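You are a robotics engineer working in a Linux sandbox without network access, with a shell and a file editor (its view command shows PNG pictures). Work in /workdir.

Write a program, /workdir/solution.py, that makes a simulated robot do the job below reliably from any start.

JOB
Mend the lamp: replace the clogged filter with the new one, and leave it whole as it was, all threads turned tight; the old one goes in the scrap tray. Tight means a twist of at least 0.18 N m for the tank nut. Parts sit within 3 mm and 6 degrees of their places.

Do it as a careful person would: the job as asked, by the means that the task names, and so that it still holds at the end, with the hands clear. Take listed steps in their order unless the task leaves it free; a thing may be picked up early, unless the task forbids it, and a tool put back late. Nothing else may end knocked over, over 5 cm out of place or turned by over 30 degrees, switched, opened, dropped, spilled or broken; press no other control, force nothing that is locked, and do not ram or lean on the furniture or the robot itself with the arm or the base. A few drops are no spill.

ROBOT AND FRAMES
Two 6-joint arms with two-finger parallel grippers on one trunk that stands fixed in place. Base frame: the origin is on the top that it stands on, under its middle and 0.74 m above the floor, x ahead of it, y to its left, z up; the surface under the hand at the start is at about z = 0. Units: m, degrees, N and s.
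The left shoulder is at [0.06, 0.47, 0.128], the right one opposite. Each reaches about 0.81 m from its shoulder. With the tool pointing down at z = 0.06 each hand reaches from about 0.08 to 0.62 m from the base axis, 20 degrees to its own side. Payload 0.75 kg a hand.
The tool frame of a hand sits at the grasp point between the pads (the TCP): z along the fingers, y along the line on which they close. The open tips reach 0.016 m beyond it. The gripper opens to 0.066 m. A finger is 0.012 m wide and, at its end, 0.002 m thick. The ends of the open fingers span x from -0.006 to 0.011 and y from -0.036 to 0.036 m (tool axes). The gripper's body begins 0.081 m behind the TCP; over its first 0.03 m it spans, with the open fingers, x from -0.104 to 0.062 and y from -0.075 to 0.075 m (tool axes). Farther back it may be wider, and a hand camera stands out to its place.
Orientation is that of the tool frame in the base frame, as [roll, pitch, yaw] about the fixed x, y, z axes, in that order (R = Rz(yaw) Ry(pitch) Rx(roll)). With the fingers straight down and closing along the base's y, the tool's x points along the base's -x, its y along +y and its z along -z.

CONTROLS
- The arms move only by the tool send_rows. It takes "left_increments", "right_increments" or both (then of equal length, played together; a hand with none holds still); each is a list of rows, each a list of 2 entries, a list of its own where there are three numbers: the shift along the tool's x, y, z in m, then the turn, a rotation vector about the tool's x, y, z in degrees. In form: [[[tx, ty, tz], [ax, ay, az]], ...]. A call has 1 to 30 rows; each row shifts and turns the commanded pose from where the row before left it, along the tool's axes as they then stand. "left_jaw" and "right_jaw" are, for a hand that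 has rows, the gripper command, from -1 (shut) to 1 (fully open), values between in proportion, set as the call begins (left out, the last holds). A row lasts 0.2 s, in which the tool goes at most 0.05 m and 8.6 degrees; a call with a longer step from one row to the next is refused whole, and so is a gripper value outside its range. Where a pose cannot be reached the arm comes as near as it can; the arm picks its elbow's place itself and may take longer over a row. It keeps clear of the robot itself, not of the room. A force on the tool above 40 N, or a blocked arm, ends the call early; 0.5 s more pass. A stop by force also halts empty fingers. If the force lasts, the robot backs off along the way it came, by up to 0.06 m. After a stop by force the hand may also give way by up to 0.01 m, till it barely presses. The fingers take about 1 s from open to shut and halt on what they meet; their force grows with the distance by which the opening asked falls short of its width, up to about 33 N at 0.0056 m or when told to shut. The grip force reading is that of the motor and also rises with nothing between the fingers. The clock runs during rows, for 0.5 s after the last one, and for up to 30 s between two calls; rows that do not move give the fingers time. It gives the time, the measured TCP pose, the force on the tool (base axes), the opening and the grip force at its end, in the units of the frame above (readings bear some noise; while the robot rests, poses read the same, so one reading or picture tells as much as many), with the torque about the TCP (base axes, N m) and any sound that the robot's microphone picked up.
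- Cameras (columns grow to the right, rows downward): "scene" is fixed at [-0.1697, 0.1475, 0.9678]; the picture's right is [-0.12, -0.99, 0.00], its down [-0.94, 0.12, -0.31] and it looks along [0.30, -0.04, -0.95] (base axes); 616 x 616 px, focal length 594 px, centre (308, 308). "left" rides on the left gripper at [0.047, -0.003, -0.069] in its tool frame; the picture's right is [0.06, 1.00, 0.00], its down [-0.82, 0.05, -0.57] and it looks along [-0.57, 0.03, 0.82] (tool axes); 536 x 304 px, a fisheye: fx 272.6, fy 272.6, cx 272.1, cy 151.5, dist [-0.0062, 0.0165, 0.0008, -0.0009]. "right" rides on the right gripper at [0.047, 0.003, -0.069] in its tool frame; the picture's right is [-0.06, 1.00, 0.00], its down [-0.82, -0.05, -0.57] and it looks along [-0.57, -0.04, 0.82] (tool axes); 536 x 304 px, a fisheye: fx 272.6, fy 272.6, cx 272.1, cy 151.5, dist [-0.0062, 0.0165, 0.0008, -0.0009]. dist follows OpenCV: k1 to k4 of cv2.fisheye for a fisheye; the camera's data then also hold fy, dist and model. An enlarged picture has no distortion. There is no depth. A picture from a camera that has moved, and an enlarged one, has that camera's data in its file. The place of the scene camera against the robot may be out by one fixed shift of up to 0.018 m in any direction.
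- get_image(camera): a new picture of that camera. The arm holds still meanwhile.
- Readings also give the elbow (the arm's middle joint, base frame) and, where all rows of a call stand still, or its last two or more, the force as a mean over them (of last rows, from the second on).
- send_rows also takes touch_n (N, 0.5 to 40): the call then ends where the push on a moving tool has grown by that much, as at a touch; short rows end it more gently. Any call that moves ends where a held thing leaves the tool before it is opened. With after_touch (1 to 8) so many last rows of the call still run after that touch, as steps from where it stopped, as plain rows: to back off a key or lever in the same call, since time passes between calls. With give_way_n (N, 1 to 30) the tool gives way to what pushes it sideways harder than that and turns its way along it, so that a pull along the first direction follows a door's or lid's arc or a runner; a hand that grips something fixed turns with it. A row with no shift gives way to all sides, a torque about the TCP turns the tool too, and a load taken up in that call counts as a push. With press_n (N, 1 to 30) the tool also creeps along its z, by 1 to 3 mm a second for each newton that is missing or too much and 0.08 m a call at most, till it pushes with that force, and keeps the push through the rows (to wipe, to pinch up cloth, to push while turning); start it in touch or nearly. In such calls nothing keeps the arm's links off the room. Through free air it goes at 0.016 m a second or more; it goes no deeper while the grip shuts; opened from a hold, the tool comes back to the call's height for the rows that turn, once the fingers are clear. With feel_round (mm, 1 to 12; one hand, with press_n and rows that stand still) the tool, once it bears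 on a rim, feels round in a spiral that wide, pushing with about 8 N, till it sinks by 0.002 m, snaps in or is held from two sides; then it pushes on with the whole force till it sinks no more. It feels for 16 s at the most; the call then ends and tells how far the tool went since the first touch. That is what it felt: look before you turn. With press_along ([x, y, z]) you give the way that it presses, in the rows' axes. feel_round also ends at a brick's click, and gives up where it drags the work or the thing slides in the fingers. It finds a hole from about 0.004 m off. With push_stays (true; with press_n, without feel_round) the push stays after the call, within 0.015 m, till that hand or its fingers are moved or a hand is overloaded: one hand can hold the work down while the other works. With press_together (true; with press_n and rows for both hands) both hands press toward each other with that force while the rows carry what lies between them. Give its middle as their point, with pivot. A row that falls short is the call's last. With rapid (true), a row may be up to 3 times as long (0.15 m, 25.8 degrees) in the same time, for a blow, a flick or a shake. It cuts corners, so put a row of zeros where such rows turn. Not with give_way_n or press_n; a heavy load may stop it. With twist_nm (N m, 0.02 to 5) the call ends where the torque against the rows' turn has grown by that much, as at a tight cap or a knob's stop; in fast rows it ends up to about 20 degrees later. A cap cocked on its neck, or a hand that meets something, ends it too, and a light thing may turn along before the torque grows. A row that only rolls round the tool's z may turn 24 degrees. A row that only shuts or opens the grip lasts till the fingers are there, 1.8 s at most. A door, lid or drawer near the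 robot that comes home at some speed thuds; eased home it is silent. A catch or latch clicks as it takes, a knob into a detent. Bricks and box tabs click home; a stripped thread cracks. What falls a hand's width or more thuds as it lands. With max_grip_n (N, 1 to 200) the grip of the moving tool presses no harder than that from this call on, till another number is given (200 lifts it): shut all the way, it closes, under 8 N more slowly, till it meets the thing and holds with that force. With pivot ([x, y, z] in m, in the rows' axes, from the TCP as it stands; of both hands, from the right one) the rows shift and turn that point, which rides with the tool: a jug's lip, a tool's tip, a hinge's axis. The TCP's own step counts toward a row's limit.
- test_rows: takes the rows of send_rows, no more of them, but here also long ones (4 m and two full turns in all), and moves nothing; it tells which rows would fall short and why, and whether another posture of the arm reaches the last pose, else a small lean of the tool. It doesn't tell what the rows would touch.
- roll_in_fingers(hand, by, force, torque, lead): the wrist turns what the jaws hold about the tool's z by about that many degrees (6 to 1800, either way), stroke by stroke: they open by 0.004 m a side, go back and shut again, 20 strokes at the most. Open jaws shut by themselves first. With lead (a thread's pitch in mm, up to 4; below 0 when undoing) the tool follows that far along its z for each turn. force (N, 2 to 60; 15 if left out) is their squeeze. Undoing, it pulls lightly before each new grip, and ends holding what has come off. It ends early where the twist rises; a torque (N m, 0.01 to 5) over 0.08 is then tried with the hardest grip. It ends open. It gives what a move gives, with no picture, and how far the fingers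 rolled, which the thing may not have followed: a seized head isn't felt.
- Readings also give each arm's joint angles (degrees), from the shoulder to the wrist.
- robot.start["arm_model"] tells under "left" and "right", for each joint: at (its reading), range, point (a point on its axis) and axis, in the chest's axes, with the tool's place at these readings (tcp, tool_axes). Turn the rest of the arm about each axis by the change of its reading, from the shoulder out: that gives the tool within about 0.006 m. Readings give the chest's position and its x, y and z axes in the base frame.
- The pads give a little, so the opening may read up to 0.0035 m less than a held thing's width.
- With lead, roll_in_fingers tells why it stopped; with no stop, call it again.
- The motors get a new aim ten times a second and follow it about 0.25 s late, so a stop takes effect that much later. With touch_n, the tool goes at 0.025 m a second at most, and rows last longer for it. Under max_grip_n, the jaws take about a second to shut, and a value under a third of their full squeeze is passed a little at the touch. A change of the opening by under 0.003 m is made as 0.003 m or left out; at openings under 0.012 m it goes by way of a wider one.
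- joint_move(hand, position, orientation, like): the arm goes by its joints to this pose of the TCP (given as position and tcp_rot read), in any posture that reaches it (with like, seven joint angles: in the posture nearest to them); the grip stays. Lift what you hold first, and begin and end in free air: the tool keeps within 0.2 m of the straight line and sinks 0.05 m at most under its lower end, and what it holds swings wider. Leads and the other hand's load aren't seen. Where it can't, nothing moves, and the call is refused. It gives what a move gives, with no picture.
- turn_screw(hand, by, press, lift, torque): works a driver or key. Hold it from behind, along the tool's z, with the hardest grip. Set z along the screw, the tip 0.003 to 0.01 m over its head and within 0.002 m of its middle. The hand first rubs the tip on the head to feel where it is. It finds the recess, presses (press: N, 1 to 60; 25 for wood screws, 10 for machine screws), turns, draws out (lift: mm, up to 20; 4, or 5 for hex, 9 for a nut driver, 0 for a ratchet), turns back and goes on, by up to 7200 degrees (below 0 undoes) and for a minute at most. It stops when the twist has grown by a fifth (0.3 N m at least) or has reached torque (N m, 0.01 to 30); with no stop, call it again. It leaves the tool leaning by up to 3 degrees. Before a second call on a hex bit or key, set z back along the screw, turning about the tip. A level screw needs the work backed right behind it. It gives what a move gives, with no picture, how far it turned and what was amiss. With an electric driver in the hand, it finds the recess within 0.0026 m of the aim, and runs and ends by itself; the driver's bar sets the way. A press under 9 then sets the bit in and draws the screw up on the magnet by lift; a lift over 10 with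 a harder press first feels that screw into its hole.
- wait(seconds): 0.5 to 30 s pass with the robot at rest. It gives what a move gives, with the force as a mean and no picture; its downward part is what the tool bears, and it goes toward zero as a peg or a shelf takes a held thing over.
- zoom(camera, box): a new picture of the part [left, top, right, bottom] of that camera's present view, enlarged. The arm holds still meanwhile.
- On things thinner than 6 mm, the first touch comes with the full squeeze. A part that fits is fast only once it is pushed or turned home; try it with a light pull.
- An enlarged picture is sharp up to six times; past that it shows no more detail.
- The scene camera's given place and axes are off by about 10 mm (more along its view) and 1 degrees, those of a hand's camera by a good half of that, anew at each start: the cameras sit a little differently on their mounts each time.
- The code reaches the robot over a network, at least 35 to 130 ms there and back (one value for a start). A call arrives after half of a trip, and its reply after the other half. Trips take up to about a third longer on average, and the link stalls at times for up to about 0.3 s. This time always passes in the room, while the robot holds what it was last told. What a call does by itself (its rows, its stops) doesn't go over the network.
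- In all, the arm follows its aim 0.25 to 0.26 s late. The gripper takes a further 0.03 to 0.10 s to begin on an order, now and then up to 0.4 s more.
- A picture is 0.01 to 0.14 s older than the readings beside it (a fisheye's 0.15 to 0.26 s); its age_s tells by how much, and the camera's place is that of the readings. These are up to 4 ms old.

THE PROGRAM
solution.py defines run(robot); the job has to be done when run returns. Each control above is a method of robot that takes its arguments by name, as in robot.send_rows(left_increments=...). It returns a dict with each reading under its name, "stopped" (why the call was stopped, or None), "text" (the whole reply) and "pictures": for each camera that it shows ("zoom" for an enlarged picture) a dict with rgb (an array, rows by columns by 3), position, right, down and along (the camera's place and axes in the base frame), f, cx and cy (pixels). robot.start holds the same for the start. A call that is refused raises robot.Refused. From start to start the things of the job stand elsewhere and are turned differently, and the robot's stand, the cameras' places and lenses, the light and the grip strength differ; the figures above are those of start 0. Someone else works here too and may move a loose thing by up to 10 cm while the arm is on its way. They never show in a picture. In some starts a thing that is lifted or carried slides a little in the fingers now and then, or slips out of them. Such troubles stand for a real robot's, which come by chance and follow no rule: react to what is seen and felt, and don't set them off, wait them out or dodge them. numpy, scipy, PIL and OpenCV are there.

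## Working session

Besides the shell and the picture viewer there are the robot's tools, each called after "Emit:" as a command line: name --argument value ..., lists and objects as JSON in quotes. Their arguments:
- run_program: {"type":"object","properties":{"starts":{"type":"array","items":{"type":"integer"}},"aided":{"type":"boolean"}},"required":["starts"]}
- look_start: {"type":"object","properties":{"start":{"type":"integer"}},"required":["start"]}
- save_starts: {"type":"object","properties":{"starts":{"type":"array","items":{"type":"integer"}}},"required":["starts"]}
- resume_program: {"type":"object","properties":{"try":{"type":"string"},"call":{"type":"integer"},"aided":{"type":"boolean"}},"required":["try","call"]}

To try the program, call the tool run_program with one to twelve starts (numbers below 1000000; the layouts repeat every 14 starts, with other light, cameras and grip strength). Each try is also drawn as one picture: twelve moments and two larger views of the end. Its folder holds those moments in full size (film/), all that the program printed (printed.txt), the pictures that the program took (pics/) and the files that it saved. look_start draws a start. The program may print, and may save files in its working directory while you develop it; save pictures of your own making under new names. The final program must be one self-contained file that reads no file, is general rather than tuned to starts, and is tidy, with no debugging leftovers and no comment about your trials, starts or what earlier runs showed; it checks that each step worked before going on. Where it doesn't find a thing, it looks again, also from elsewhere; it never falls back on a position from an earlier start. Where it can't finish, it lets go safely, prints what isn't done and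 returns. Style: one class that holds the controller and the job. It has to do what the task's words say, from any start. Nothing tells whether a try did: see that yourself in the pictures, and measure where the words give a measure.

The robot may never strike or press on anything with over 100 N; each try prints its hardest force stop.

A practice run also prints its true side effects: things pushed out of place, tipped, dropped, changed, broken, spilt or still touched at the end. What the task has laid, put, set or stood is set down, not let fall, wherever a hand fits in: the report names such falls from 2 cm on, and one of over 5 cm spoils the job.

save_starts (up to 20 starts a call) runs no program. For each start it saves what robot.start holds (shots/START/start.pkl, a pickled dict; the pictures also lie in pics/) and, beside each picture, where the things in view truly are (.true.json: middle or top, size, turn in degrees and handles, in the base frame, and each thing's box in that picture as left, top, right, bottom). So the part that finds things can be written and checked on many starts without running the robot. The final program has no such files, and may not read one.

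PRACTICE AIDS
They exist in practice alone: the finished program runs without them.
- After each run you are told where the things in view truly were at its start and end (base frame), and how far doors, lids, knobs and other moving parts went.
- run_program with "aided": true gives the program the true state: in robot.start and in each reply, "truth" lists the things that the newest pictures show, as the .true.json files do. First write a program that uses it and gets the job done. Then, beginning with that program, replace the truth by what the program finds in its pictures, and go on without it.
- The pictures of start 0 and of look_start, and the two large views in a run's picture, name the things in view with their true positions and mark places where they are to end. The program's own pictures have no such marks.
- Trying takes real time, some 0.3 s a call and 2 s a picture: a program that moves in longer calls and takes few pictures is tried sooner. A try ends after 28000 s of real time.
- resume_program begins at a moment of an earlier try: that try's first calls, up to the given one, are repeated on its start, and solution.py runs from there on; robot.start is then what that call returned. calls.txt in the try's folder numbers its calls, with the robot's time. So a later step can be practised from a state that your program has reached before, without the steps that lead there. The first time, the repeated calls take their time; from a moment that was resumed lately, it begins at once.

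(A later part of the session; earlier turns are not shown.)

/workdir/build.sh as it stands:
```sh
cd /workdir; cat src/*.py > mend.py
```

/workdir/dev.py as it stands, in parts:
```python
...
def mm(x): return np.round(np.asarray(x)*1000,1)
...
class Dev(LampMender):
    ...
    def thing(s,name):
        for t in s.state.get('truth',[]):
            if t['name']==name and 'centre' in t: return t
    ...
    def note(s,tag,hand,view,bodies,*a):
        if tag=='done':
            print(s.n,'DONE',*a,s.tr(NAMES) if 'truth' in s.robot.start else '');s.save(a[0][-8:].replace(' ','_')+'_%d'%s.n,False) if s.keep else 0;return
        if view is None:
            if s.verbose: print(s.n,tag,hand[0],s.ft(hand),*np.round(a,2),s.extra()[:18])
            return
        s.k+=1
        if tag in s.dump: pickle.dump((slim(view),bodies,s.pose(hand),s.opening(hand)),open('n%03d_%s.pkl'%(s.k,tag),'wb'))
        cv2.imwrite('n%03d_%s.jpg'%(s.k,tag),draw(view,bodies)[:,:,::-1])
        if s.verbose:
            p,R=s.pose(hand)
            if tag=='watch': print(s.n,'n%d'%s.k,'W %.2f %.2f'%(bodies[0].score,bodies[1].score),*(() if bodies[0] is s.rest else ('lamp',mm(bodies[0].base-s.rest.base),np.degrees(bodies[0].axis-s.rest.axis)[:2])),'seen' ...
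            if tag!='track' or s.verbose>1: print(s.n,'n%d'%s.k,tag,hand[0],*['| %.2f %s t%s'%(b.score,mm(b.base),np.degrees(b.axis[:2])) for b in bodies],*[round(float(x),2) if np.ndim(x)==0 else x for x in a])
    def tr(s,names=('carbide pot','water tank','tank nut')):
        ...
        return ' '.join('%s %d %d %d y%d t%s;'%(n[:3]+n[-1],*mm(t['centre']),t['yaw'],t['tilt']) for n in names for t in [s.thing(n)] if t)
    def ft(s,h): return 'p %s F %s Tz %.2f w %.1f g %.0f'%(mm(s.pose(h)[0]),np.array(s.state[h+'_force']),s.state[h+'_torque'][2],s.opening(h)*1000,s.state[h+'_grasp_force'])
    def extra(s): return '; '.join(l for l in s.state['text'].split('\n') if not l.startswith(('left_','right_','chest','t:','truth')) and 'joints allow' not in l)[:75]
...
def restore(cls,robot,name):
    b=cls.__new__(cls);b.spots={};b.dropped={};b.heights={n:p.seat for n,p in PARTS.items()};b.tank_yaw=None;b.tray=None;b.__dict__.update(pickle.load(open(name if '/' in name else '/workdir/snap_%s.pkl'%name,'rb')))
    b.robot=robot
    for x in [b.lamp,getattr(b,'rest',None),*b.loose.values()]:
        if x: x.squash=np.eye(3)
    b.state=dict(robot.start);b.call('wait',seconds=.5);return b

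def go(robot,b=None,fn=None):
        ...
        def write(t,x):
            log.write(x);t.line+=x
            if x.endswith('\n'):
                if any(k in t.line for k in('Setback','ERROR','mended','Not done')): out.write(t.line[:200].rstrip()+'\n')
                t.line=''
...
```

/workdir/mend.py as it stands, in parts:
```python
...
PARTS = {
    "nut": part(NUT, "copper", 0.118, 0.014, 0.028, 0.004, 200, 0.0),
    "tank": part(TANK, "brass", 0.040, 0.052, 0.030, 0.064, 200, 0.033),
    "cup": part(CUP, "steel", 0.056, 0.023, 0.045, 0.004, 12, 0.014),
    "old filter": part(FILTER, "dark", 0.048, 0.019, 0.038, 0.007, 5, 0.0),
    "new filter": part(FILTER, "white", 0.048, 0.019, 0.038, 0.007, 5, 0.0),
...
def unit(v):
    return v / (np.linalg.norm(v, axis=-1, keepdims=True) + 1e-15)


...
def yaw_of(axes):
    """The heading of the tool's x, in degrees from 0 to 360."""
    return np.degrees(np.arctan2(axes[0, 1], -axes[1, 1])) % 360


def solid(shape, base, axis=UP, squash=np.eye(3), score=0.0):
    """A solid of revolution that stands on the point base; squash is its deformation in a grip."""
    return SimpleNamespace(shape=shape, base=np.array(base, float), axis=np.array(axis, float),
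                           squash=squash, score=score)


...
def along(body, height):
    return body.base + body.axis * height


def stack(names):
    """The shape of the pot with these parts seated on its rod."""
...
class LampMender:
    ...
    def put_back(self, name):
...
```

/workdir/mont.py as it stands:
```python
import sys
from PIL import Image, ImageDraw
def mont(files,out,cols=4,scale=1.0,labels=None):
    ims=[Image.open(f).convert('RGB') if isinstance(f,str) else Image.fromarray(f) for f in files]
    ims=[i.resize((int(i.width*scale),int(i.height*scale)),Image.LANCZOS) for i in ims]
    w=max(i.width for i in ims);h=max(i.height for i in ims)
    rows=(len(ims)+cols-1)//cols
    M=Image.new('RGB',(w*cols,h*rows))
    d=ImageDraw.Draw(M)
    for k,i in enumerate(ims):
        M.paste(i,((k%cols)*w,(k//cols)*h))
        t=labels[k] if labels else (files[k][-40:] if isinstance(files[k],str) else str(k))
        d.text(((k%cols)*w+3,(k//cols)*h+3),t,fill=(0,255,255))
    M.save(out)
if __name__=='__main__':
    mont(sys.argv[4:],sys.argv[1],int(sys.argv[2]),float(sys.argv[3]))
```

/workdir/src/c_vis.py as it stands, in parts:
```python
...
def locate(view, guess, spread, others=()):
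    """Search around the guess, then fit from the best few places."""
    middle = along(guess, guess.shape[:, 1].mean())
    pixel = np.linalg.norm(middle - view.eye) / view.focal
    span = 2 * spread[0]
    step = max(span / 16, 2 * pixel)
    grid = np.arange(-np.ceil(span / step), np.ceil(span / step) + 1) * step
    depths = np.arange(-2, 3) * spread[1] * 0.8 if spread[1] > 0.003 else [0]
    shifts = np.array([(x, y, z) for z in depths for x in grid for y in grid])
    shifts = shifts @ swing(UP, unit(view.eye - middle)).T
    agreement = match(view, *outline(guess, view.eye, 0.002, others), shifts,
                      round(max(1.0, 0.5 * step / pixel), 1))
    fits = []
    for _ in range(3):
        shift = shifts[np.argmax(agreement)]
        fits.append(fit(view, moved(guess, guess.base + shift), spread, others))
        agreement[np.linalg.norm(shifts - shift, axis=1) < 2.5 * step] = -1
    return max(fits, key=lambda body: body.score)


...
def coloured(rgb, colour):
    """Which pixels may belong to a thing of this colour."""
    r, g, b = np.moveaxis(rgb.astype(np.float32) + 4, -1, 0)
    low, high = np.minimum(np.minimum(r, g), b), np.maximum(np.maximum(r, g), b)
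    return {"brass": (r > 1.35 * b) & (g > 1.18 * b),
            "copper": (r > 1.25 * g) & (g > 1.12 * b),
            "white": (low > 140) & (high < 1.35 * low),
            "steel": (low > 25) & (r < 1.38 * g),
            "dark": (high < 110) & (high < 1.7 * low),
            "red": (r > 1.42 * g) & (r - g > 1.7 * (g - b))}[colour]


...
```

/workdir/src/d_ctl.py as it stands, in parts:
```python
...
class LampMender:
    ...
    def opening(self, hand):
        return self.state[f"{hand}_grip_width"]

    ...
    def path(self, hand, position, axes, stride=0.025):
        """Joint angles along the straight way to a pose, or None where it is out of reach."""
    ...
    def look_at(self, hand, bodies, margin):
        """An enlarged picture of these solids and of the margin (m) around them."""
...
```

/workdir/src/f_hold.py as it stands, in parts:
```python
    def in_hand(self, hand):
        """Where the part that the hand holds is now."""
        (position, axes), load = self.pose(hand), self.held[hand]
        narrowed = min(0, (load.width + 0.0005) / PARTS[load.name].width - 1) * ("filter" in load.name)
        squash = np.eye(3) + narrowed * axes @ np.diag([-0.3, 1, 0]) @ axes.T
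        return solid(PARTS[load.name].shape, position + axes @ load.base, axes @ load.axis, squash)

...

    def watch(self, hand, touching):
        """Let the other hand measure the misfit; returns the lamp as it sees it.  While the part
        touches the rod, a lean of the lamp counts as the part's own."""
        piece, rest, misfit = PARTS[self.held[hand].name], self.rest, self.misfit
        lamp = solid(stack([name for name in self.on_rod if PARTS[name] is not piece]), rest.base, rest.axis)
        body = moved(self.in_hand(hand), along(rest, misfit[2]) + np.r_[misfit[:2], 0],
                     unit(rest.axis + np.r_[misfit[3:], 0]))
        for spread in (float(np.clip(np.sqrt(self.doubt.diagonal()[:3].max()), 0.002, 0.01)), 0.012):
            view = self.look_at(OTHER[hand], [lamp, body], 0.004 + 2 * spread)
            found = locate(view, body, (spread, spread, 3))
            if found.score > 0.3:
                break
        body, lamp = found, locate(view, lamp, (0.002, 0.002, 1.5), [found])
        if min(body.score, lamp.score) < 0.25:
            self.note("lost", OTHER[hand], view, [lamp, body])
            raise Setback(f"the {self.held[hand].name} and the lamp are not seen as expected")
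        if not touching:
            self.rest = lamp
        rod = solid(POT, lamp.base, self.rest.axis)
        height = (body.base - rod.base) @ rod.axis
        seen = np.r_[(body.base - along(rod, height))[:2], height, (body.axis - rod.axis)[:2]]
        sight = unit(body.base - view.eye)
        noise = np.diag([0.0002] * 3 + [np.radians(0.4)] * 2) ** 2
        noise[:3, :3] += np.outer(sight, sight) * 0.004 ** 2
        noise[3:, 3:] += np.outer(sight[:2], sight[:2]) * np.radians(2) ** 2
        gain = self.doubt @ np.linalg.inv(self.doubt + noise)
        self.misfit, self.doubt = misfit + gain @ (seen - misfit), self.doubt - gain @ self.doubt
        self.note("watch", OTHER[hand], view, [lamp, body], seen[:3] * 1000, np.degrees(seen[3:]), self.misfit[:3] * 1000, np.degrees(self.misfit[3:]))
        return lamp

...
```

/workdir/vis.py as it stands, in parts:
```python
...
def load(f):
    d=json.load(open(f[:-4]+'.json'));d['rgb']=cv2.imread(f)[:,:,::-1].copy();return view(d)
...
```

View /workdir/m1.png

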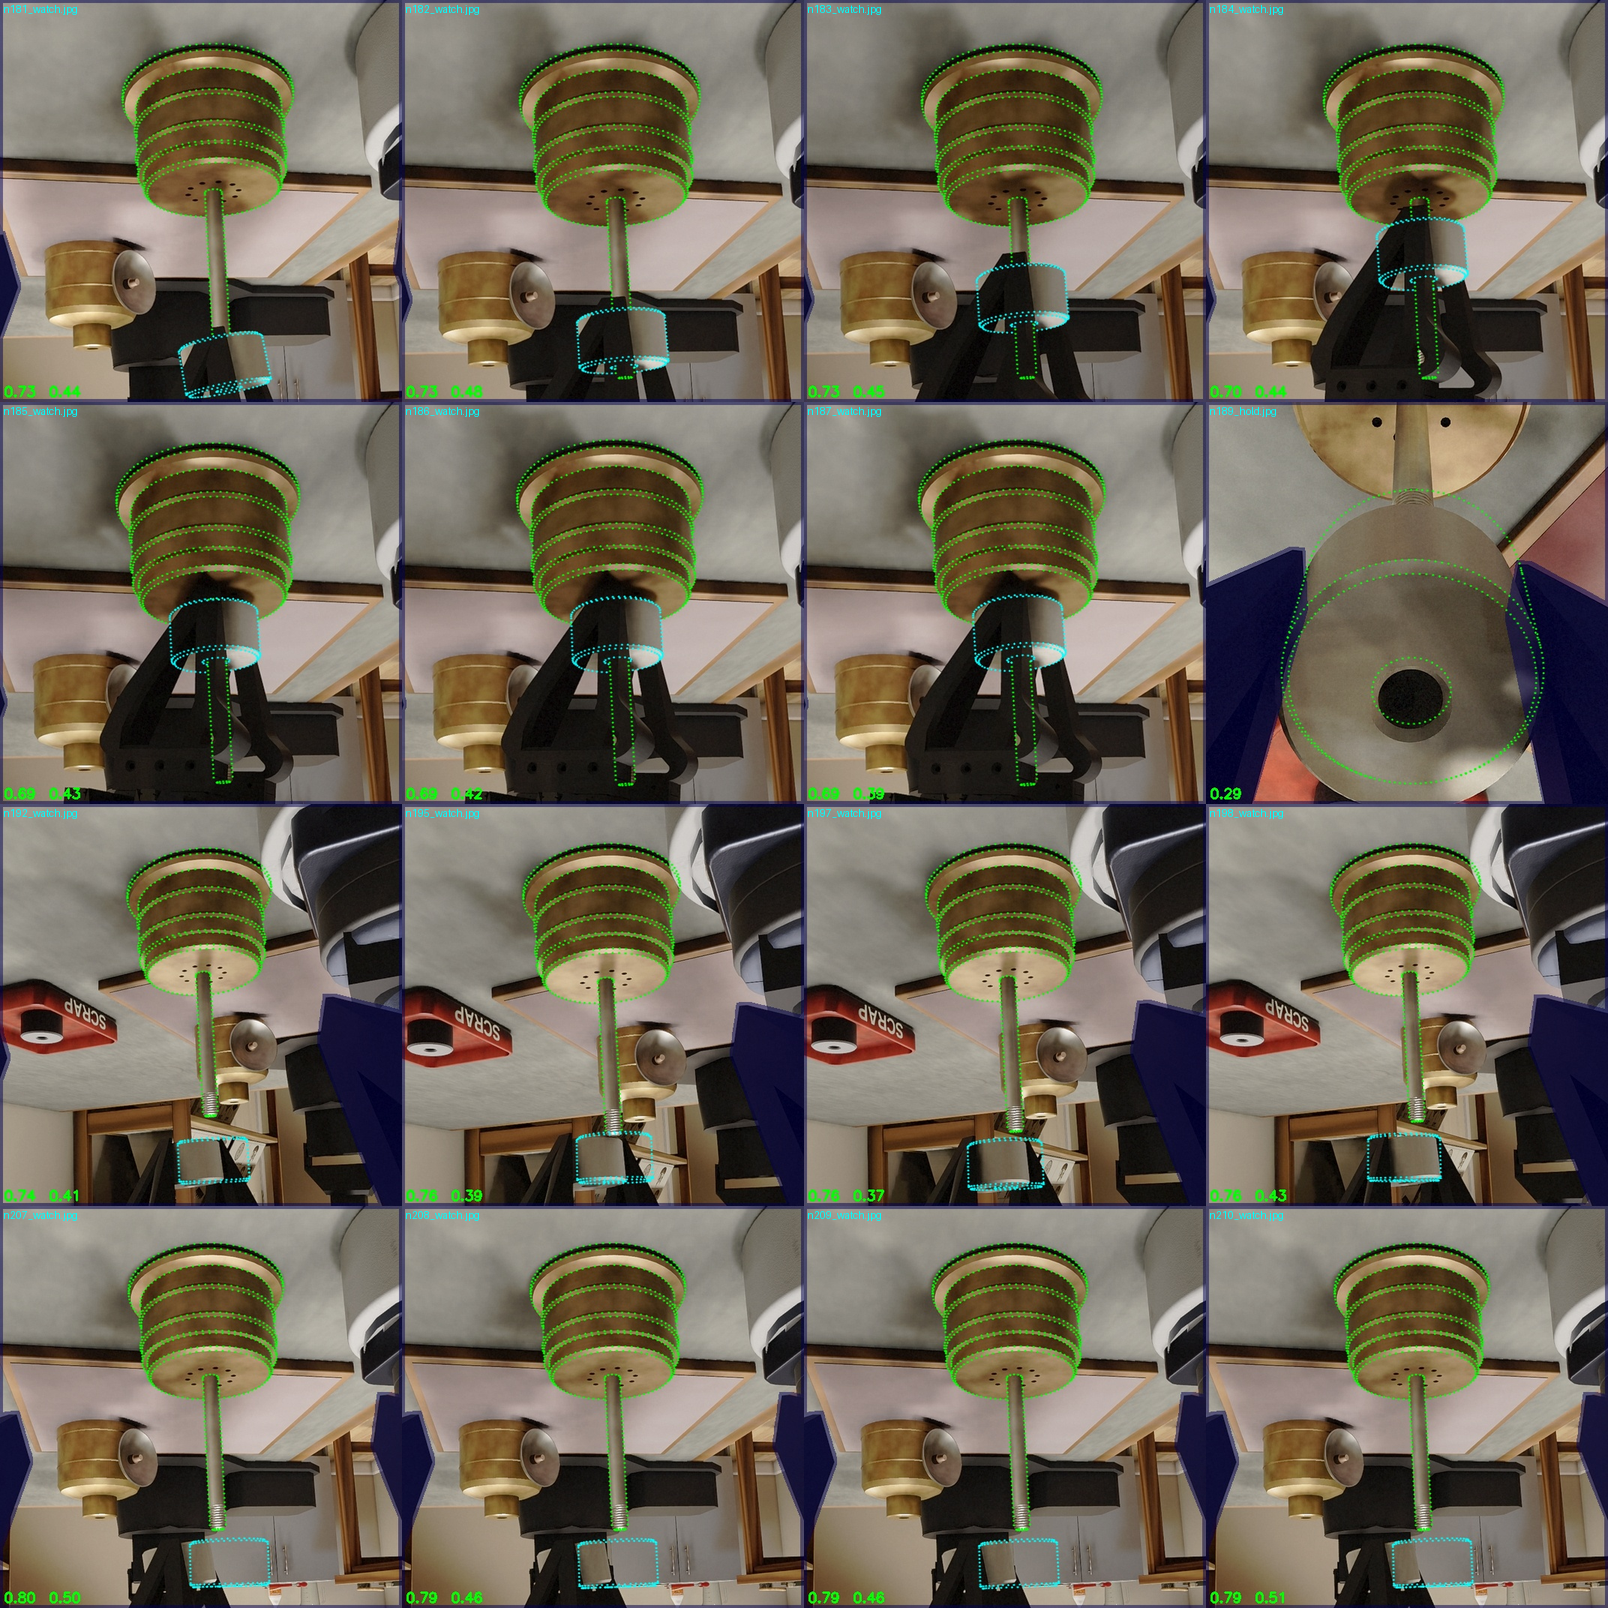

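```bash
cd /workdir && grep -h " hold " runs/031_start0/log.txt runs/031_start13/log.txt | cut -c1-120; sed -n 42,58p runs/031_start0/log.txt | cut -c1-170; sed -n 349,355p runs/031_start0/calls.txt | cut -c1-200; ls runs/031_start13/*.pkl runs/031_start0/*.pkl
```

```text
294 n55 hold r | 0.70 [162.1 -21.6 146.9] t[0.7 0. ] [0.3 0.4 0.4]
298 n56 hold r | 0.71 [ 159.5 -310.3   32.5] t[0.3 0.1] [ 0.  -0.  -0.9]
352 n71 hold r | 0.75 [160.2 -22.9 143.6] t[0.1 0.7] [-0.   0.2  0.1]
401 n87 hold r | 0.54 [144.  -98.   27.5] t[1.7 9.9] [-0.1 -0.1 -0. ]
406 n88 hold r | 0.57 [  71.4 -254.1   33. ] t[-0.  -0.2] [-0.2 -0.1 -1.4]
452 n101 hold r | 0.87 [159.9 -19.9 142.8] t[0.2 0.5] [-0.4 -0.   0.3]
456 n102 hold r | 0.88 [ 170.1 -174.9   30.4] t[-0.2  0. ] [-0.1  0.   0.1]
516 n118 hold l | 0.35 [168.1 -26.5 133.3] t[0.7 1.2] [ 0.1 -0.1 -0.1]
524 n119 hold l | 0.43 [316.7 164.3  25.6] t[ 0.3 -0.6] [-0.3  0.1 -1.6]
555 n127 hold l | 0.54 [ 15.  210.1  32.2] t[ 0.8 -0.1] [ 0.4 -0.1 -0.2]
563 n129 hold l | 0.49 [167.4 -22.4 144.7] t[ 0.3 -0. ] [ 0.7 -1.1  0.3]
637 n152 hold r | 0.92 [ 165.8 -175.1   32.4] t[ 0.9 -0.3] [-0.4  0.2  1.3]
645 n154 hold r | 0.73 [165.8 -21.4 143.7] t[0.  0.4] [ 0.1  0.4 -0.6]
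707 n174 hold r | 0.56 [  73.1 -257.1   33.4] t[0.6 0.7] [-0.1 -0.2  0.9]
715 n176 hold r | 0.73 [169.5 -22.7 140. ] t[-0.1  0.3] [ 0.8  0.7 -3.4]
783 n198 hold r | 0.72 [ 158.7 -307.9   33.4] t[ 0.6 -0.8] [-0.3 -0.   0.5]
791 n200 hold r | 0.69 [170.1 -22.1 146.4] t[0.1 0.3] [0.1 0.9 0.5]
353 n74 hold r | 0.73 [ 94.8  70.5 144. ] t[-1.1 -1.9] [0.5 0.6 3.6]
357 n75 hold r | 0.74 [ 159.2 -316.7   35.1] t[0.4 0. ] [-0.  -0.1 -1.2]
417 n92 hold l | 0.71 [100.6  61.3 143.2] t[ 0.1 -0.7] [ 0.2 -0.2 -0. ]
421 n93 hold l | 0.58 [151.3 285.1  30.9] t[ 0.  -0.2] [-0.7  0.3 -1.9]
477 n109 hold r | 0.86 [ 92.   72.5 145.7] t[1.  0.4] [-0.1  0.  -0.1]
481 n110 hold r | 0.90 [  38.2 -213.1   36.3] t[-0.1 -0.1] [ 0.1 -0.2 -1. ]
547 n128 hold l | 0.50 [101.3  59.5 141. ] t[1.2 0.5] [-0.9 -0.7  0.3]
555 n129 hold l | 0.49 [299.9 173.3  27.6] t[-0.1  0.3] [-0.5 -0.1 -0.7]
584 n136 hold l | 0.61 [ 35.2 227.3  35.6] t[ 3.1 -0.5] [-1.1 -0.5  2.1]
592 n138 hold l | 0.63 [100.7  59.6 142.7] t[ 0.4 -0.5] [ 0.3 -1.7 -0.4]
682 n168 hold l | 0.62 [101.8  62.5 147.4] t[-0.1  0. ] [ 0.  -1.2  0.1]
745 n189 hold l | 0.29 [103.7  63.7 141.8] t[-0.4 -1.6] [3.3 2.5 1.9]
827 n216 hold l | 0.23 [104.   64.2 150. ] t[0.4 1.7] [1.8 1.2 2.4]
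313 n58 recognise r | 0.50 [160.5 -20.9   0. ] t[-0.1 -0.1] 0.98
316 n59 heading r | 0.53 [159.8 -21.1  40.3] t[ 0.3 -0. ] | 0.00 [145.4  11.7  71.5] t[-23.3  52.3] 114.0 0.37
320 n60 recognise l | 0.55 [165.1 -26.1  -1.7] t[-1.9  0.4] 0.97
333 n64 W 0.57 0.51 lamp [ 0.1 -0.2 -0.2] [ 0.1 -0.2] seen [-0.2  0.8 40.4] [ 0.  -0.4] [-0.1  0.  40. ] [ 0.  -0.2] Fz 4
336 n65 W 0.62 0.48 lamp [ 0.1 -0.3 -0.4] [ 0.1 -0.3] seen [-0.3  0.3 53.2] [ 0.4 -0. ] [-0.1 -0.5 52.8] [0.3 0.2] Fz -10
339 n66 W 0.64 0.43 lamp [ 0.1 -0.2 -0.3] [ 0.1 -0.3] seen [-0.2 -0.3 70.9] [0.4 0.2] [-0.1 -0.7 70.8] [0.3 0.3] Fz -9
342 n67 W 0.62 0.41 lamp [ 0.1 -0.  -0.1] [ 0.  -0.2] seen [-0.   0.2 88.6] [0.3 0.1] [ 0.  -0.  88.5] [0.3 0.2] Fz -10
345 n68 W 0.61 0.43 lamp [ 0.  -0.1 -0.2] [ 0.1 -0.3] seen [  0.7   1.3 107.2] [-0.1 -0.8] [  0.8   0.4 107. ] [-0.2 -0.3] Fz -9
348 n69 W 0.61 0.47 lamp [ 0.1 -0.2 -0.2] [ 0.1 -0.2] seen [ -1.4   1.6 125.7] [ 0.2 -0.6] [ -1.3   0.7 125.5] [ 0.2 -0.3] Fz -9
351 n70 W 0.61 0.46 lamp [ 0.  -0.3 -0.2] [ 0.2 -0.2] seen [ -0.2  -0.5 144.1] [0.1 0.2] [ -0.1  -1.1 144. ] [0.  0.2] Fz -10
352 n71 hold r | 0.75 [160.2 -22.9 143.6] t[0.1 0.7] [-0.   0.2  0.1]
Setback: the tank slipped out of the fingers.
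353 RECOVER stopped in row 6 (right hand): the held thing left the tool; the commanded pose is now the measured one stopped in row 6 (right hand): the held thing left the
364 n72 recognise r | 0.13 [  90.6 -143.1   11.4] t[-1.4  1. ] 0.83
366 n73 recognise r | 0.32 [143.4 -90.2   5.8] t[0.4 5.1] 0.97
367 n74 recognise r | 0.35 [ 395.8 -137.5   -6.8] t[-5.2  1.7] 0.89
368 n75 recognise r | 0.24 [ 395.7 -293.5   20.3] t[-0.8  0.5] 0.98
349 363.8 s send_rows
350 364.8 s wait
351 364.9 s zoom
352 365.3 s zoom
353 367.8 s send_rows
354 367.8 s get_image
355 368.6 s send_rows
runs/031_start0/nudges.pkl
runs/031_start0/snap__cup_off_462.pkl
runs/031_start0/snap__nut_off_304.pkl
runs/031_start0/snap_ank_back_767.pkl
runs/031_start0/snap_cup_back_682.pkl
runs/031_start0/snap_ilter_on_619.pkl
runs/031_start0/snap_on_tight_1122.pkl
runs/031_start0/snap_rap_tray_530.pkl
runs/031_start0/snap_tank_off_412.pkl
runs/031_start0/snap_w_filter_52.pkl
runs/031_start13/nudges.pkl
runs/031_start13/snap__cup_off_487.pkl
runs/031_start13/snap__nut_off_363.pkl
runs/031_start13/snap_rap_tray_561.pkl
runs/031_start13/snap_tank_off_427.pkl
runs/031_start13/snap_w_filter_47.pkl
```

```bash
cd /workdir && cat > t1.py <<'E'
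import pickle,glob,numpy as np
np.set_printoptions(precision=2,suppress=True,linewidth=170)
D=[x for f in glob.glob('runs/031_*/nudges.pkl') for x in pickle.load(open(f,'rb')) if x[4] is not None]
print(len(D))
for j in range(6):
    r=[]
    for h,q0,q1,c0,aim,now in D:
        want=np.degrees(q1-q0)[j];got=np.degrees(now-q0)[j];pre=np.degrees(q0-c0)[j];post=np.degrees(now-aim)[j]
        if 1e-3<abs(want)<3: r.append((want,got,pre,post))
    r=np.array(r)
    print('joint',j,len(r))
    for lo,hi in ((-3,-1),(-1,-.5),(-.5,-.25),(-.25,-.1),(-.1,-.03),(.03,.1),(.1,.25),(.25,.5),(.5,1),(1,3)):
        m=(r[:,0]>lo)&(r[:,0]<=hi)
        if m.sum()>2: print('  want %.2f..%.2f n=%d err %.2f sd %.2f  post %.2f sd %.2f'%(lo,hi,m.sum(),np.median(r[m,1]-r[m,0]),np.std(r[m,1]-r[m,0]),np.median(r[m,3]),np.std(r[m,3])))
E
python3 t1.py
```

```text
335
joint 0 89
  want -3.00..-1.00 n=8 err 0.04 sd 0.13  post 0.19 sd 0.13
  want -1.00..-0.50 n=15 err -0.02 sd 0.15  post 0.13 sd 0.15
  want -0.50..-0.25 n=5 err -0.13 sd 0.20  post 0.02 sd 0.20
  want -0.25..-0.10 n=6 err -0.06 sd 0.19  post 0.09 sd 0.19
  want -0.10..-0.03 n=5 err -0.07 sd 0.15  post 0.08 sd 0.05
  want 0.03..0.10 n=3 err -0.01 sd 0.01  post -0.16 sd 0.01
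  want 0.10..0.25 n=7 err -0.12 sd 0.18  post -0.27 sd 0.18
  want 0.25..0.50 n=9 err -0.02 sd 0.28  post -0.17 sd 0.28
  want 0.50..1.00 n=14 err -0.00 sd 0.20  post -0.15 sd 0.20
  want 1.00..3.00 n=7 err 0.01 sd 0.20  post -0.14 sd 0.20
joint 1 97
  want -3.00..-1.00 n=38 err -0.03 sd 0.34  post 1.43 sd 0.66
  want -1.00..-0.50 n=5 err -0.19 sd 0.23  post 1.41 sd 0.66
  want 0.10..0.25 n=3 err 0.06 sd 0.24  post 0.26 sd 0.24
  want 0.50..1.00 n=7 err -0.05 sd 0.37  post -0.21 sd 0.33
  want 1.00..3.00 n=40 err 0.03 sd 0.13  post -0.25 sd 0.19
joint 2 178
  want -3.00..-1.00 n=37 err 0.29 sd 0.33  post 0.69 sd 0.33
  want -1.00..-0.50 n=21 err 0.14 sd 0.45  post 0.54 sd 0.45
  want -0.50..-0.25 n=20 err 0.12 sd 0.29  post 0.52 sd 0.29
  want -0.25..-0.10 n=3 err 0.15 sd 0.27  post 0.55 sd 0.27
  want 0.03..0.10 n=3 err 0.01 sd 0.04  post -0.10 sd 0.03
  want 0.10..0.25 n=4 err 0.08 sd 0.14  post -0.07 sd 0.14
  want 0.25..0.50 n=9 err -0.06 sd 0.22  post -0.21 sd 0.22
  want 0.50..1.00 n=28 err -0.17 sd 0.25  post -0.32 sd 0.25
  want 1.00..3.00 n=46 err -0.40 sd 0.32  post -0.55 sd 0.32
joint 3 294
  want -3.00..-1.00 n=29 err 0.18 sd 0.36  post 0.33 sd 0.36
  want -1.00..-0.50 n=10 err 0.08 sd 0.14  post 0.23 sd 0.14
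  want -0.50..-0.25 n=32 err 0.03 sd 0.40  post 0.18 sd 0.40
  want -0.25..-0.10 n=35 err 0.02 sd 0.14  post 0.17 sd 0.14
  want -0.10..-0.03 n=27 err -0.12 sd 0.13  post 0.03 sd 0.13
  want 0.03..0.10 n=28 err -0.02 sd 0.11  post -0.17 sd 0.11
  want 0.10..0.25 n=47 err -0.03 sd 0.15  post -0.18 sd 0.15
  want 0.25..0.50 n=27 err 0.07 sd 0.23  post -0.08 sd 0.23
  want 0.50..1.00 n=17 err 0.01 sd 0.33  post -0.14 sd 0.33
  want 1.00..3.00 n=17 err -0.14 sd 0.67  post -0.29 sd 0.67
joint 4 295
  want -3.00..-1.00 n=40 err 0.18 sd 0.27  post 0.43 sd 0.27
  want -1.00..-0.50 n=19 err -0.01 sd 0.22  post 0.24 sd 0.22
  want -0.50..-0.25 n=41 err -0.00 sd 0.25  post 0.25 sd 0.25
  want -0.25..-0.10 n=24 err 0.00 sd 0.23  post 0.25 sd 0.23
  want -0.10..-0.03 n=8 err -0.03 sd 0.08  post 0.22 sd 0.08
  want 0.03..0.10 n=4 err 0.02 sd 0.12  post -0.13 sd 0.12
  want 0.10..0.25 n=34 err 0.00 sd 0.18  post -0.15 sd 0.18
  want 0.25..0.50 n=57 err -0.03 sd 0.26  post -0.18 sd 0.26
  want 0.50..1.00 n=22 err -0.17 sd 0.34  post -0.32 sd 0.34
  want 1.00..3.00 n=35 err -0.06 sd 0.25  post -0.21 sd 0.25
joint 5 279
  want -3.00..-1.00 n=14 err 0.05 sd 0.92  post 0.25 sd 0.92
  want -1.00..-0.50 n=16 err 0.07 sd 0.27  post 0.27 sd 0.27
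  want -0.50..-0.25 n=19 err -0.04 sd 0.27  post 0.16 sd 0.27
  want -0.25..-0.10 n=38 err 0.07 sd 0.24  post 0.09 sd 0.27
  want -0.10..-0.03 n=22 err 0.04 sd 0.16  post 0.09 sd 0.17
  want 0.03..0.10 n=38 err -0.05 sd 0.12  post 0.05 sd 0.17
  want 0.10..0.25 n=30 err 0.04 sd 0.35  post -0.03 sd 0.34
  want 0.25..0.50 n=27 err 0.27 sd 0.28  post 0.07 sd 0.28
  want 0.50..1.00 n=11 err -0.02 sd 0.29  post -0.22 sd 0.29
  want 1.00..3.00 n=15 err -0.15 sd 0.65  post -0.35 sd 0.65
```

```bash
cd /workdir/runs && python3 ../mont.py /workdir/m1.png 3 0.85 031_start13/n128_hold.jpg 031_start13/n136_hold.jpg 031_start13/n138_hold.jpg 031_start0/n118_hold.jpg 031_start0/n127_hold.jpg 031_start0/n129_hold.jpg; sed -n 78,110p 031_start13/log.txt | cut -c1-150
```

```text
567 n131 recognise l | 0.77 [ 37.6 224.   10. ] t[-0.2  0. ] 0.47
584 n136 hold l | 0.61 [ 35.2 227.3  35.6] t[ 3.1 -0.5] [-1.1 -0.5  2.1]
588 n137 recognise r | 0.74 [86.7 68.9  2.1] t[0.4 0.5] 1.0
592 n138 hold l | 0.63 [100.7  59.6 142.7] t[ 0.4 -0.5] [ 0.3 -1.7 -0.4]
593 n139 W 0.74 0.55 seen [-18.4 -21.7 142.3] [-0.4 -1.1] [-17.5 -18.3 142. ] [-0.3 -0.5] Fz -4
596 n140 W 0.75 0.45 seen [ -6.5   0.1 142.6] [-1.3 -0.3] [ -6.3   0.3 142.6] [-0.9  0.3] Fz 3
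599 n141 W 0.76 0.42 seen [ -6.6   1.8 141.8] [0.7 0.7] [ -6.    1.5 141.8] [0.3 0.8] Fz 1
602 n142 W 0.78 0.34 seen [ -1.2   2.6 137.1] [ 1.5 -0.3] [ -1.2   2.4 137.1] [ 1.  -0.6] Fz -5
603 n143 W 0.78 0.35 seen [  3.    1.1 136.9] [-0.8  0.5] [ -0.3  -1.5 137.4] [ 0.4 -0.1] Fz -5
606 n144 W 0.78 0.40 seen [  6.4  -3.3 135.4] [0.5 0.2] [  4.8  -4.9 135.6] [0.3 0.1] Fz 5
609 n145 W 0.78 0.44 seen [  6.9  -1.8 137.1] [0.2 0.1] [  6.3  -2.  137.2] [0.1 0.4] Fz 2
612 n146 W 0.78 0.45 seen [  2.3  -2.1 135. ] [-1.4  0.9] [  2.2  -1.8 135. ] [-0.9  0.5] Fz 2
615 n147 W 0.78 0.52 seen [  0.1   1.3 134.8] [-0.5  0.3] [  0.1   1.2 134.8] [-0.5 -0.1] Fz -1
620 n148 recognise r | 0.78 [106.3  70.1   2. ] t[-1.   0.5] 0.97
621 n149 W 0.80 0.56 seen [ -5.5  -0.2 133.8] [-0.2  0.7] [ -3.1  -7.9 135.3] [-0.3  0.4] Fz -0
624 n150 W 0.80 0.54 seen [  2.1   0.6 133.9] [-0.5  0.4] [  1.7   0.8 133.8] [-0.3 -0.1] Fz 2
627 n151 W 0.80 0.55 seen [ -1.9  -0.1 133.8] [0.1 0.6] [ -1.3  -0.1 133.8] [0.2 0.1] Fz -1
630 n152 W 0.80 0.54 seen [ -0.1   0.8 133.8] [-0.2  0.5] [ -0.3   0.7 133.8] [-0.   0.2] Fz 3
633 n153 W 0.80 0.55 seen [ -0.    0.5 133.8] [-0.2  0.6] [ -0.    0.5 133.8] [-0.1  0.4] Fz 0
638 n154 recognise r | 0.76 [87.1 68.9  1.9] t[0.4 0.6] 0.98
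639 n155 W 0.78 0.46 seen [ -3.    1.5 134.2] [-0.4  0.6] [ -1.4   5.  133.5] [-0.2  0.7] Fz 0
642 n156 W 0.79 0.35 seen [ -1.    3.6 131.1] [3.2 0.8] [ -0.9   3.3 131.1] [ 1.5 -1.2] Fz -4
645 n157 W 0.78 0.40 seen [ -3.1   1.6 132.2] [2.  0.5] [ -2.5   1.6 132.2] [ 1.  -1.1] Fz -3
648 n158 W 0.78 0.40 seen [  5.4  -1.8 132.9] [ 2.2 -1.9] [  4.3  -2.3 133. ] [ 1.5 -1.3] Fz 0
651 n159 W 0.78 0.46 seen [  6.8  -3.9 134.9] [-1.8  1.3] [  6.   -3.8 134.9] [-1.   0.9] Fz 2
654 n160 W 0.78 0.44 seen [  1.7  -0.4 134.7] [-1.5  1.1] [  1.4  -0.6 134.7] [-0.9  0.3] Fz -0
657 n161 W 0.79 0.47 seen [  4.7  -1.  134.9] [-1.6  0.8] [  3.6  -1.  134.9] [-1.3  0.2] Fz -3
660 n162 W 0.79 0.51 seen [  2.   -0.7 134.9] [-1.1  1. ] [  1.7  -1.  134.9] [-1.   0.4] Fz 0
663 n163 W 0.78 0.48 seen [  1.6  -1.2 134.9] [-0.8  0.9] [  1.   -1.3 134.9] [-0.7  0.5] Fz -0
666 n164 W 0.78 0.49 seen [  1.8  -0.6 135. ] [-0.5  0.6] [  1.5  -0.4 135. ] [-0.5  0.3] Fz 1
669 n165 W 0.79 0.46 seen [  2.2   0.2 135. ] [-0.3  0.3] [  1.8   0.3 135. ] [-0.3  0.1] Fz -1
672 n166 W 0.79 0.47 seen [ -4.5   1.7 134.9] [0.1 0.5] [ -4.    0.6 135. ] [0.1 0.3] Fz -1
Setback: the new filter cannot be centred over the rod.
```

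View /workdir/m1.png

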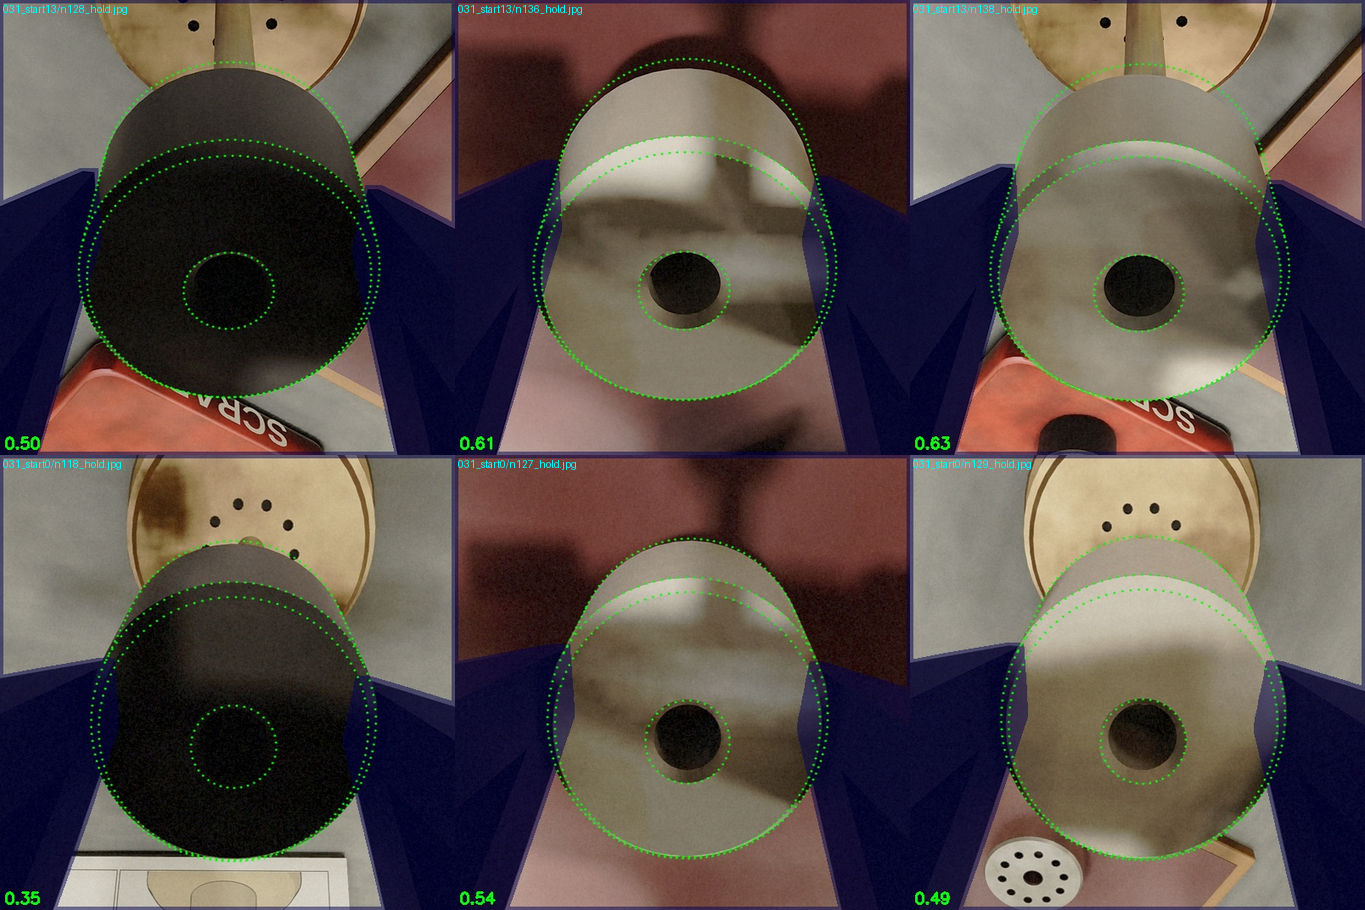

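```bash
cd /workdir && python3 - <<'E'
import re
def sub(f,a,b,c=1):
    s=open(f).read(); assert a in s,(f,a[:60]); open(f,'w').write(s.replace(a,b,c))
sub('src/c_vis.py','"white": (low > 140) & (high < 1.35 * low),','"white": (low > 70) & (high < 1.55 * low),')
sub('src/c_vis.py','''    fits = []
    for _ in range(3):''','''    fits = []
    for _ in range(3):''')
sub('src/f_hold.py','''    def watch(self, hand, touching):''','''    def weigh(self, lamp, body, blur):
        """Take a picture's lamp and part into the misfit.  blur: directions in which the part's
        place is in doubt, each as long as that doubt."""
        height = (body.base - lamp.base) @ lamp.axis
        seen = np.r_[(body.base - along(lamp, height))[:2], height, (body.axis - lamp.axis)[:2]]
        noise = np.diag([0.0002] * 3 + [np.radians(0.4)] * 2) ** 2
        noise[:3, :3] += blur.T @ blur
        noise[3:, 3:] += np.outer(blur[0, :2], blur[0, :2]) * (np.radians(2) / np.linalg.norm(blur[0])) ** 2
        gain = self.doubt @ np.linalg.inv(self.doubt + noise)
        self.misfit, self.doubt = self.misfit + gain @ (seen - self.misfit), self.doubt - gain @ self.doubt
        return seen

    def glance(self, hand):
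        """Let the working hand's own camera measure the misfit, past the part that it holds."""
        body, misfit = self.in_hand(hand), self.misfit
        axis = unit(body.axis - np.r_[misfit[3:], 0])
        lamp = solid(stack([name for name in self.on_rod if name != self.held[hand].name]),
                     body.base - np.r_[misfit[:2], 0] - misfit[2] * axis, axis)
        spread = float(np.clip(np.sqrt(self.doubt.diagonal()[:3].max()), 0.002, 0.01))
        view = self.look_at(hand, [lamp, body], 0.004 + spread)
        body = locate(view, body, (0.002, 0.002, 2))
        lamp = locate(view, lamp, (spread, spread, 1.5), [body])
        height = (body.base - lamp.base) @ lamp.axis
        seen = np.r_[(body.base - along(lamp, height))[:2], height, (body.axis - lamp.axis)[:2]]
        self.note("glance", hand, view, [lamp, body], seen[:3] * 1000, np.degrees(seen[3:]))

    def watch(self, hand, touching):''')
sub('src/f_hold.py','''        piece, rest, misfit = PARTS[self.held[hand].name], self.rest, self.misfit
''','''        if self.held[hand].name != "tank":
            self.glance(hand)
        piece, rest, misfit = PARTS[self.held[hand].name], self.rest, self.misfit
''')
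s=open('dev.py').read()
s=s.replace("""            if tag!='track' or""","""            if tag=='glance': print(s.n,'n%d'%s.k,'G %.2f %.2f'%(bodies[0].score,bodies[1].score),*a,'w %.1f'%(s.opening(hand)*1000),'yaw %.0f'%yaw_of(R),s.true_misfit(hand));return
            if tag!='track' or""")
s=s.replace("    def ft(s,h)","""    def true_misfit(s,hand):
        name=s.held[hand].name;t=s.thing({'nut':'tank nut','cup':'filter cup','tank':'water tank','new filter':'filter','old filter':'clogged filter'}[name]);p=s.thing('carbide pot')
        if not(t and p): return ''
        return 'TRUE %s t%s'%(mm(np.array(t['centre'])-p['centre']+[0,0,.064-PARTS[name].height/2]),t['tilt'])
    def ft(s,h)""")
open('dev.py','w').write(s)
E
sh build.sh
cat > solution.py <<'E'
import sys
sys.path.insert(0,'/workdir')
from dev import *
def run(robot):
    b=restore(Dev,robot,'/workdir/runs/031_start13/snap_rap_tray_561.pkl');b.dump=('hold','glance','watch')
    def f():
        b.put_back('new filter');b.put_back('cup')
    go(robot,b,f)
E
sed -n 558,563p runs/031_start13/calls.txt; python3 - <<'E'
import json,glob
f=sorted(glob.glob('/workdir/shots/0/pics/*.true.json'))
print(open(f[0]).read()[:700])
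E
```

```text
558 570.8 s send_rows
559 571.8 s wait
560 571.9 s zoom
561 572.1 s get_image
562 572.9 s send_rows
563 577.1 s send_rows
{"time_s": 0.0, "things": [{"name": "carbide pot", "centre": [0.166, -0.025, 0.064], "size": [0.082, 0.082, 0.128], "yaw": -160.0, "tilt": 0, "foot_top_z": [0.0, 0.128], "box": [30, -153, 183, -29]}, {"name": "filter", "centre": [0.009, 0.206, 0.021], "size": [0.038, 0.038, 0.022], "yaw": -47.0, "tilt": 0, "foot_top_z": [0.01, 0.032]}, {"name": "water tank", "centre": [0.164, -0.02, 0.079], "size": [0.072, 0.083, 0.078], "yaw": -160.0, "tilt": 0, "foot_top_z": [0.04, 0.118], "box": [41, -153, 171, -43]}, {"name": "tank nut", "centre": [0.166, -0.025, 0.125], "size": [0.028, 0.028, 0.014], "yaw": -160.0, "tilt": 0, "foot_top_z": [0.118, 0.132], "box": [43, -133, 101, -85]}, {"name": "scrap tr
```

Emit:
resume_program --try "031_start13" --call 561 --aided true

```text
start 13: the program ran to its end; ended at 743 s after 195 calls; force stops 0; side effects: none; picture: runs/032_start13/film.png
truly, at the start (base frame, m): carbide pot middle [0.103, 0.067, 0.064], turned -92.0 degrees; filter middle [0.036, 0.231, 0.021], turned -128.0 degrees; water tank middle [0.098, 0.067, 0.079], turned -92.0 degrees; tank nut middle [0.103, 0.067, 0.125], turned -92.0 degrees; scrap tray top [0.301, 0.179, 0.004], turned -90.0 degrees; scrap tray middle [0.301, 0.179, 0.011], turned -90.0 degrees; carbide lamp parts board middle [0.093, 0.249, 0.005], turned -88.0 degrees; carbide lamp leaflet middle [0.408, -0.151, 0.133], turned -85.0 degrees; carbide lamp parts board middle [0.119, -0.222, 0.005], turned -113.0 degrees
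truly, at the end (base frame, m): carbide pot middle [0.101, 0.067, 0.064], turned -88.0 degrees; filter middle [0.1, 0.067, 0.059], turned -100.0 degrees; filter cup middle [0.1, 0.067, 0.064], turned -89.0 degrees; water tank middle [0.146, 0.284, 0.049], turned -43.0 degrees; tank nut middle [0.163, -0.324, 0.017], turned -16.0 degrees; clogged filter middle [0.3, 0.179, 0.015], turned -119.0 degrees; scrap tray top [0.301, 0.179, 0.004], turned -90.0 degrees; carbide lamp parts board middle [0.093, 0.249, 0.005], turned -88.0 degrees; scrap tray middle [0.301, 0.179, 0.011], turned -90.0 degrees; carbide lamp parts board middle [0.119, -0.222, 0.005], turned -113.0 degrees; carbide lamp leaflet middle [0.408, -0.151, 0.133], turned -85.0 degrees
```

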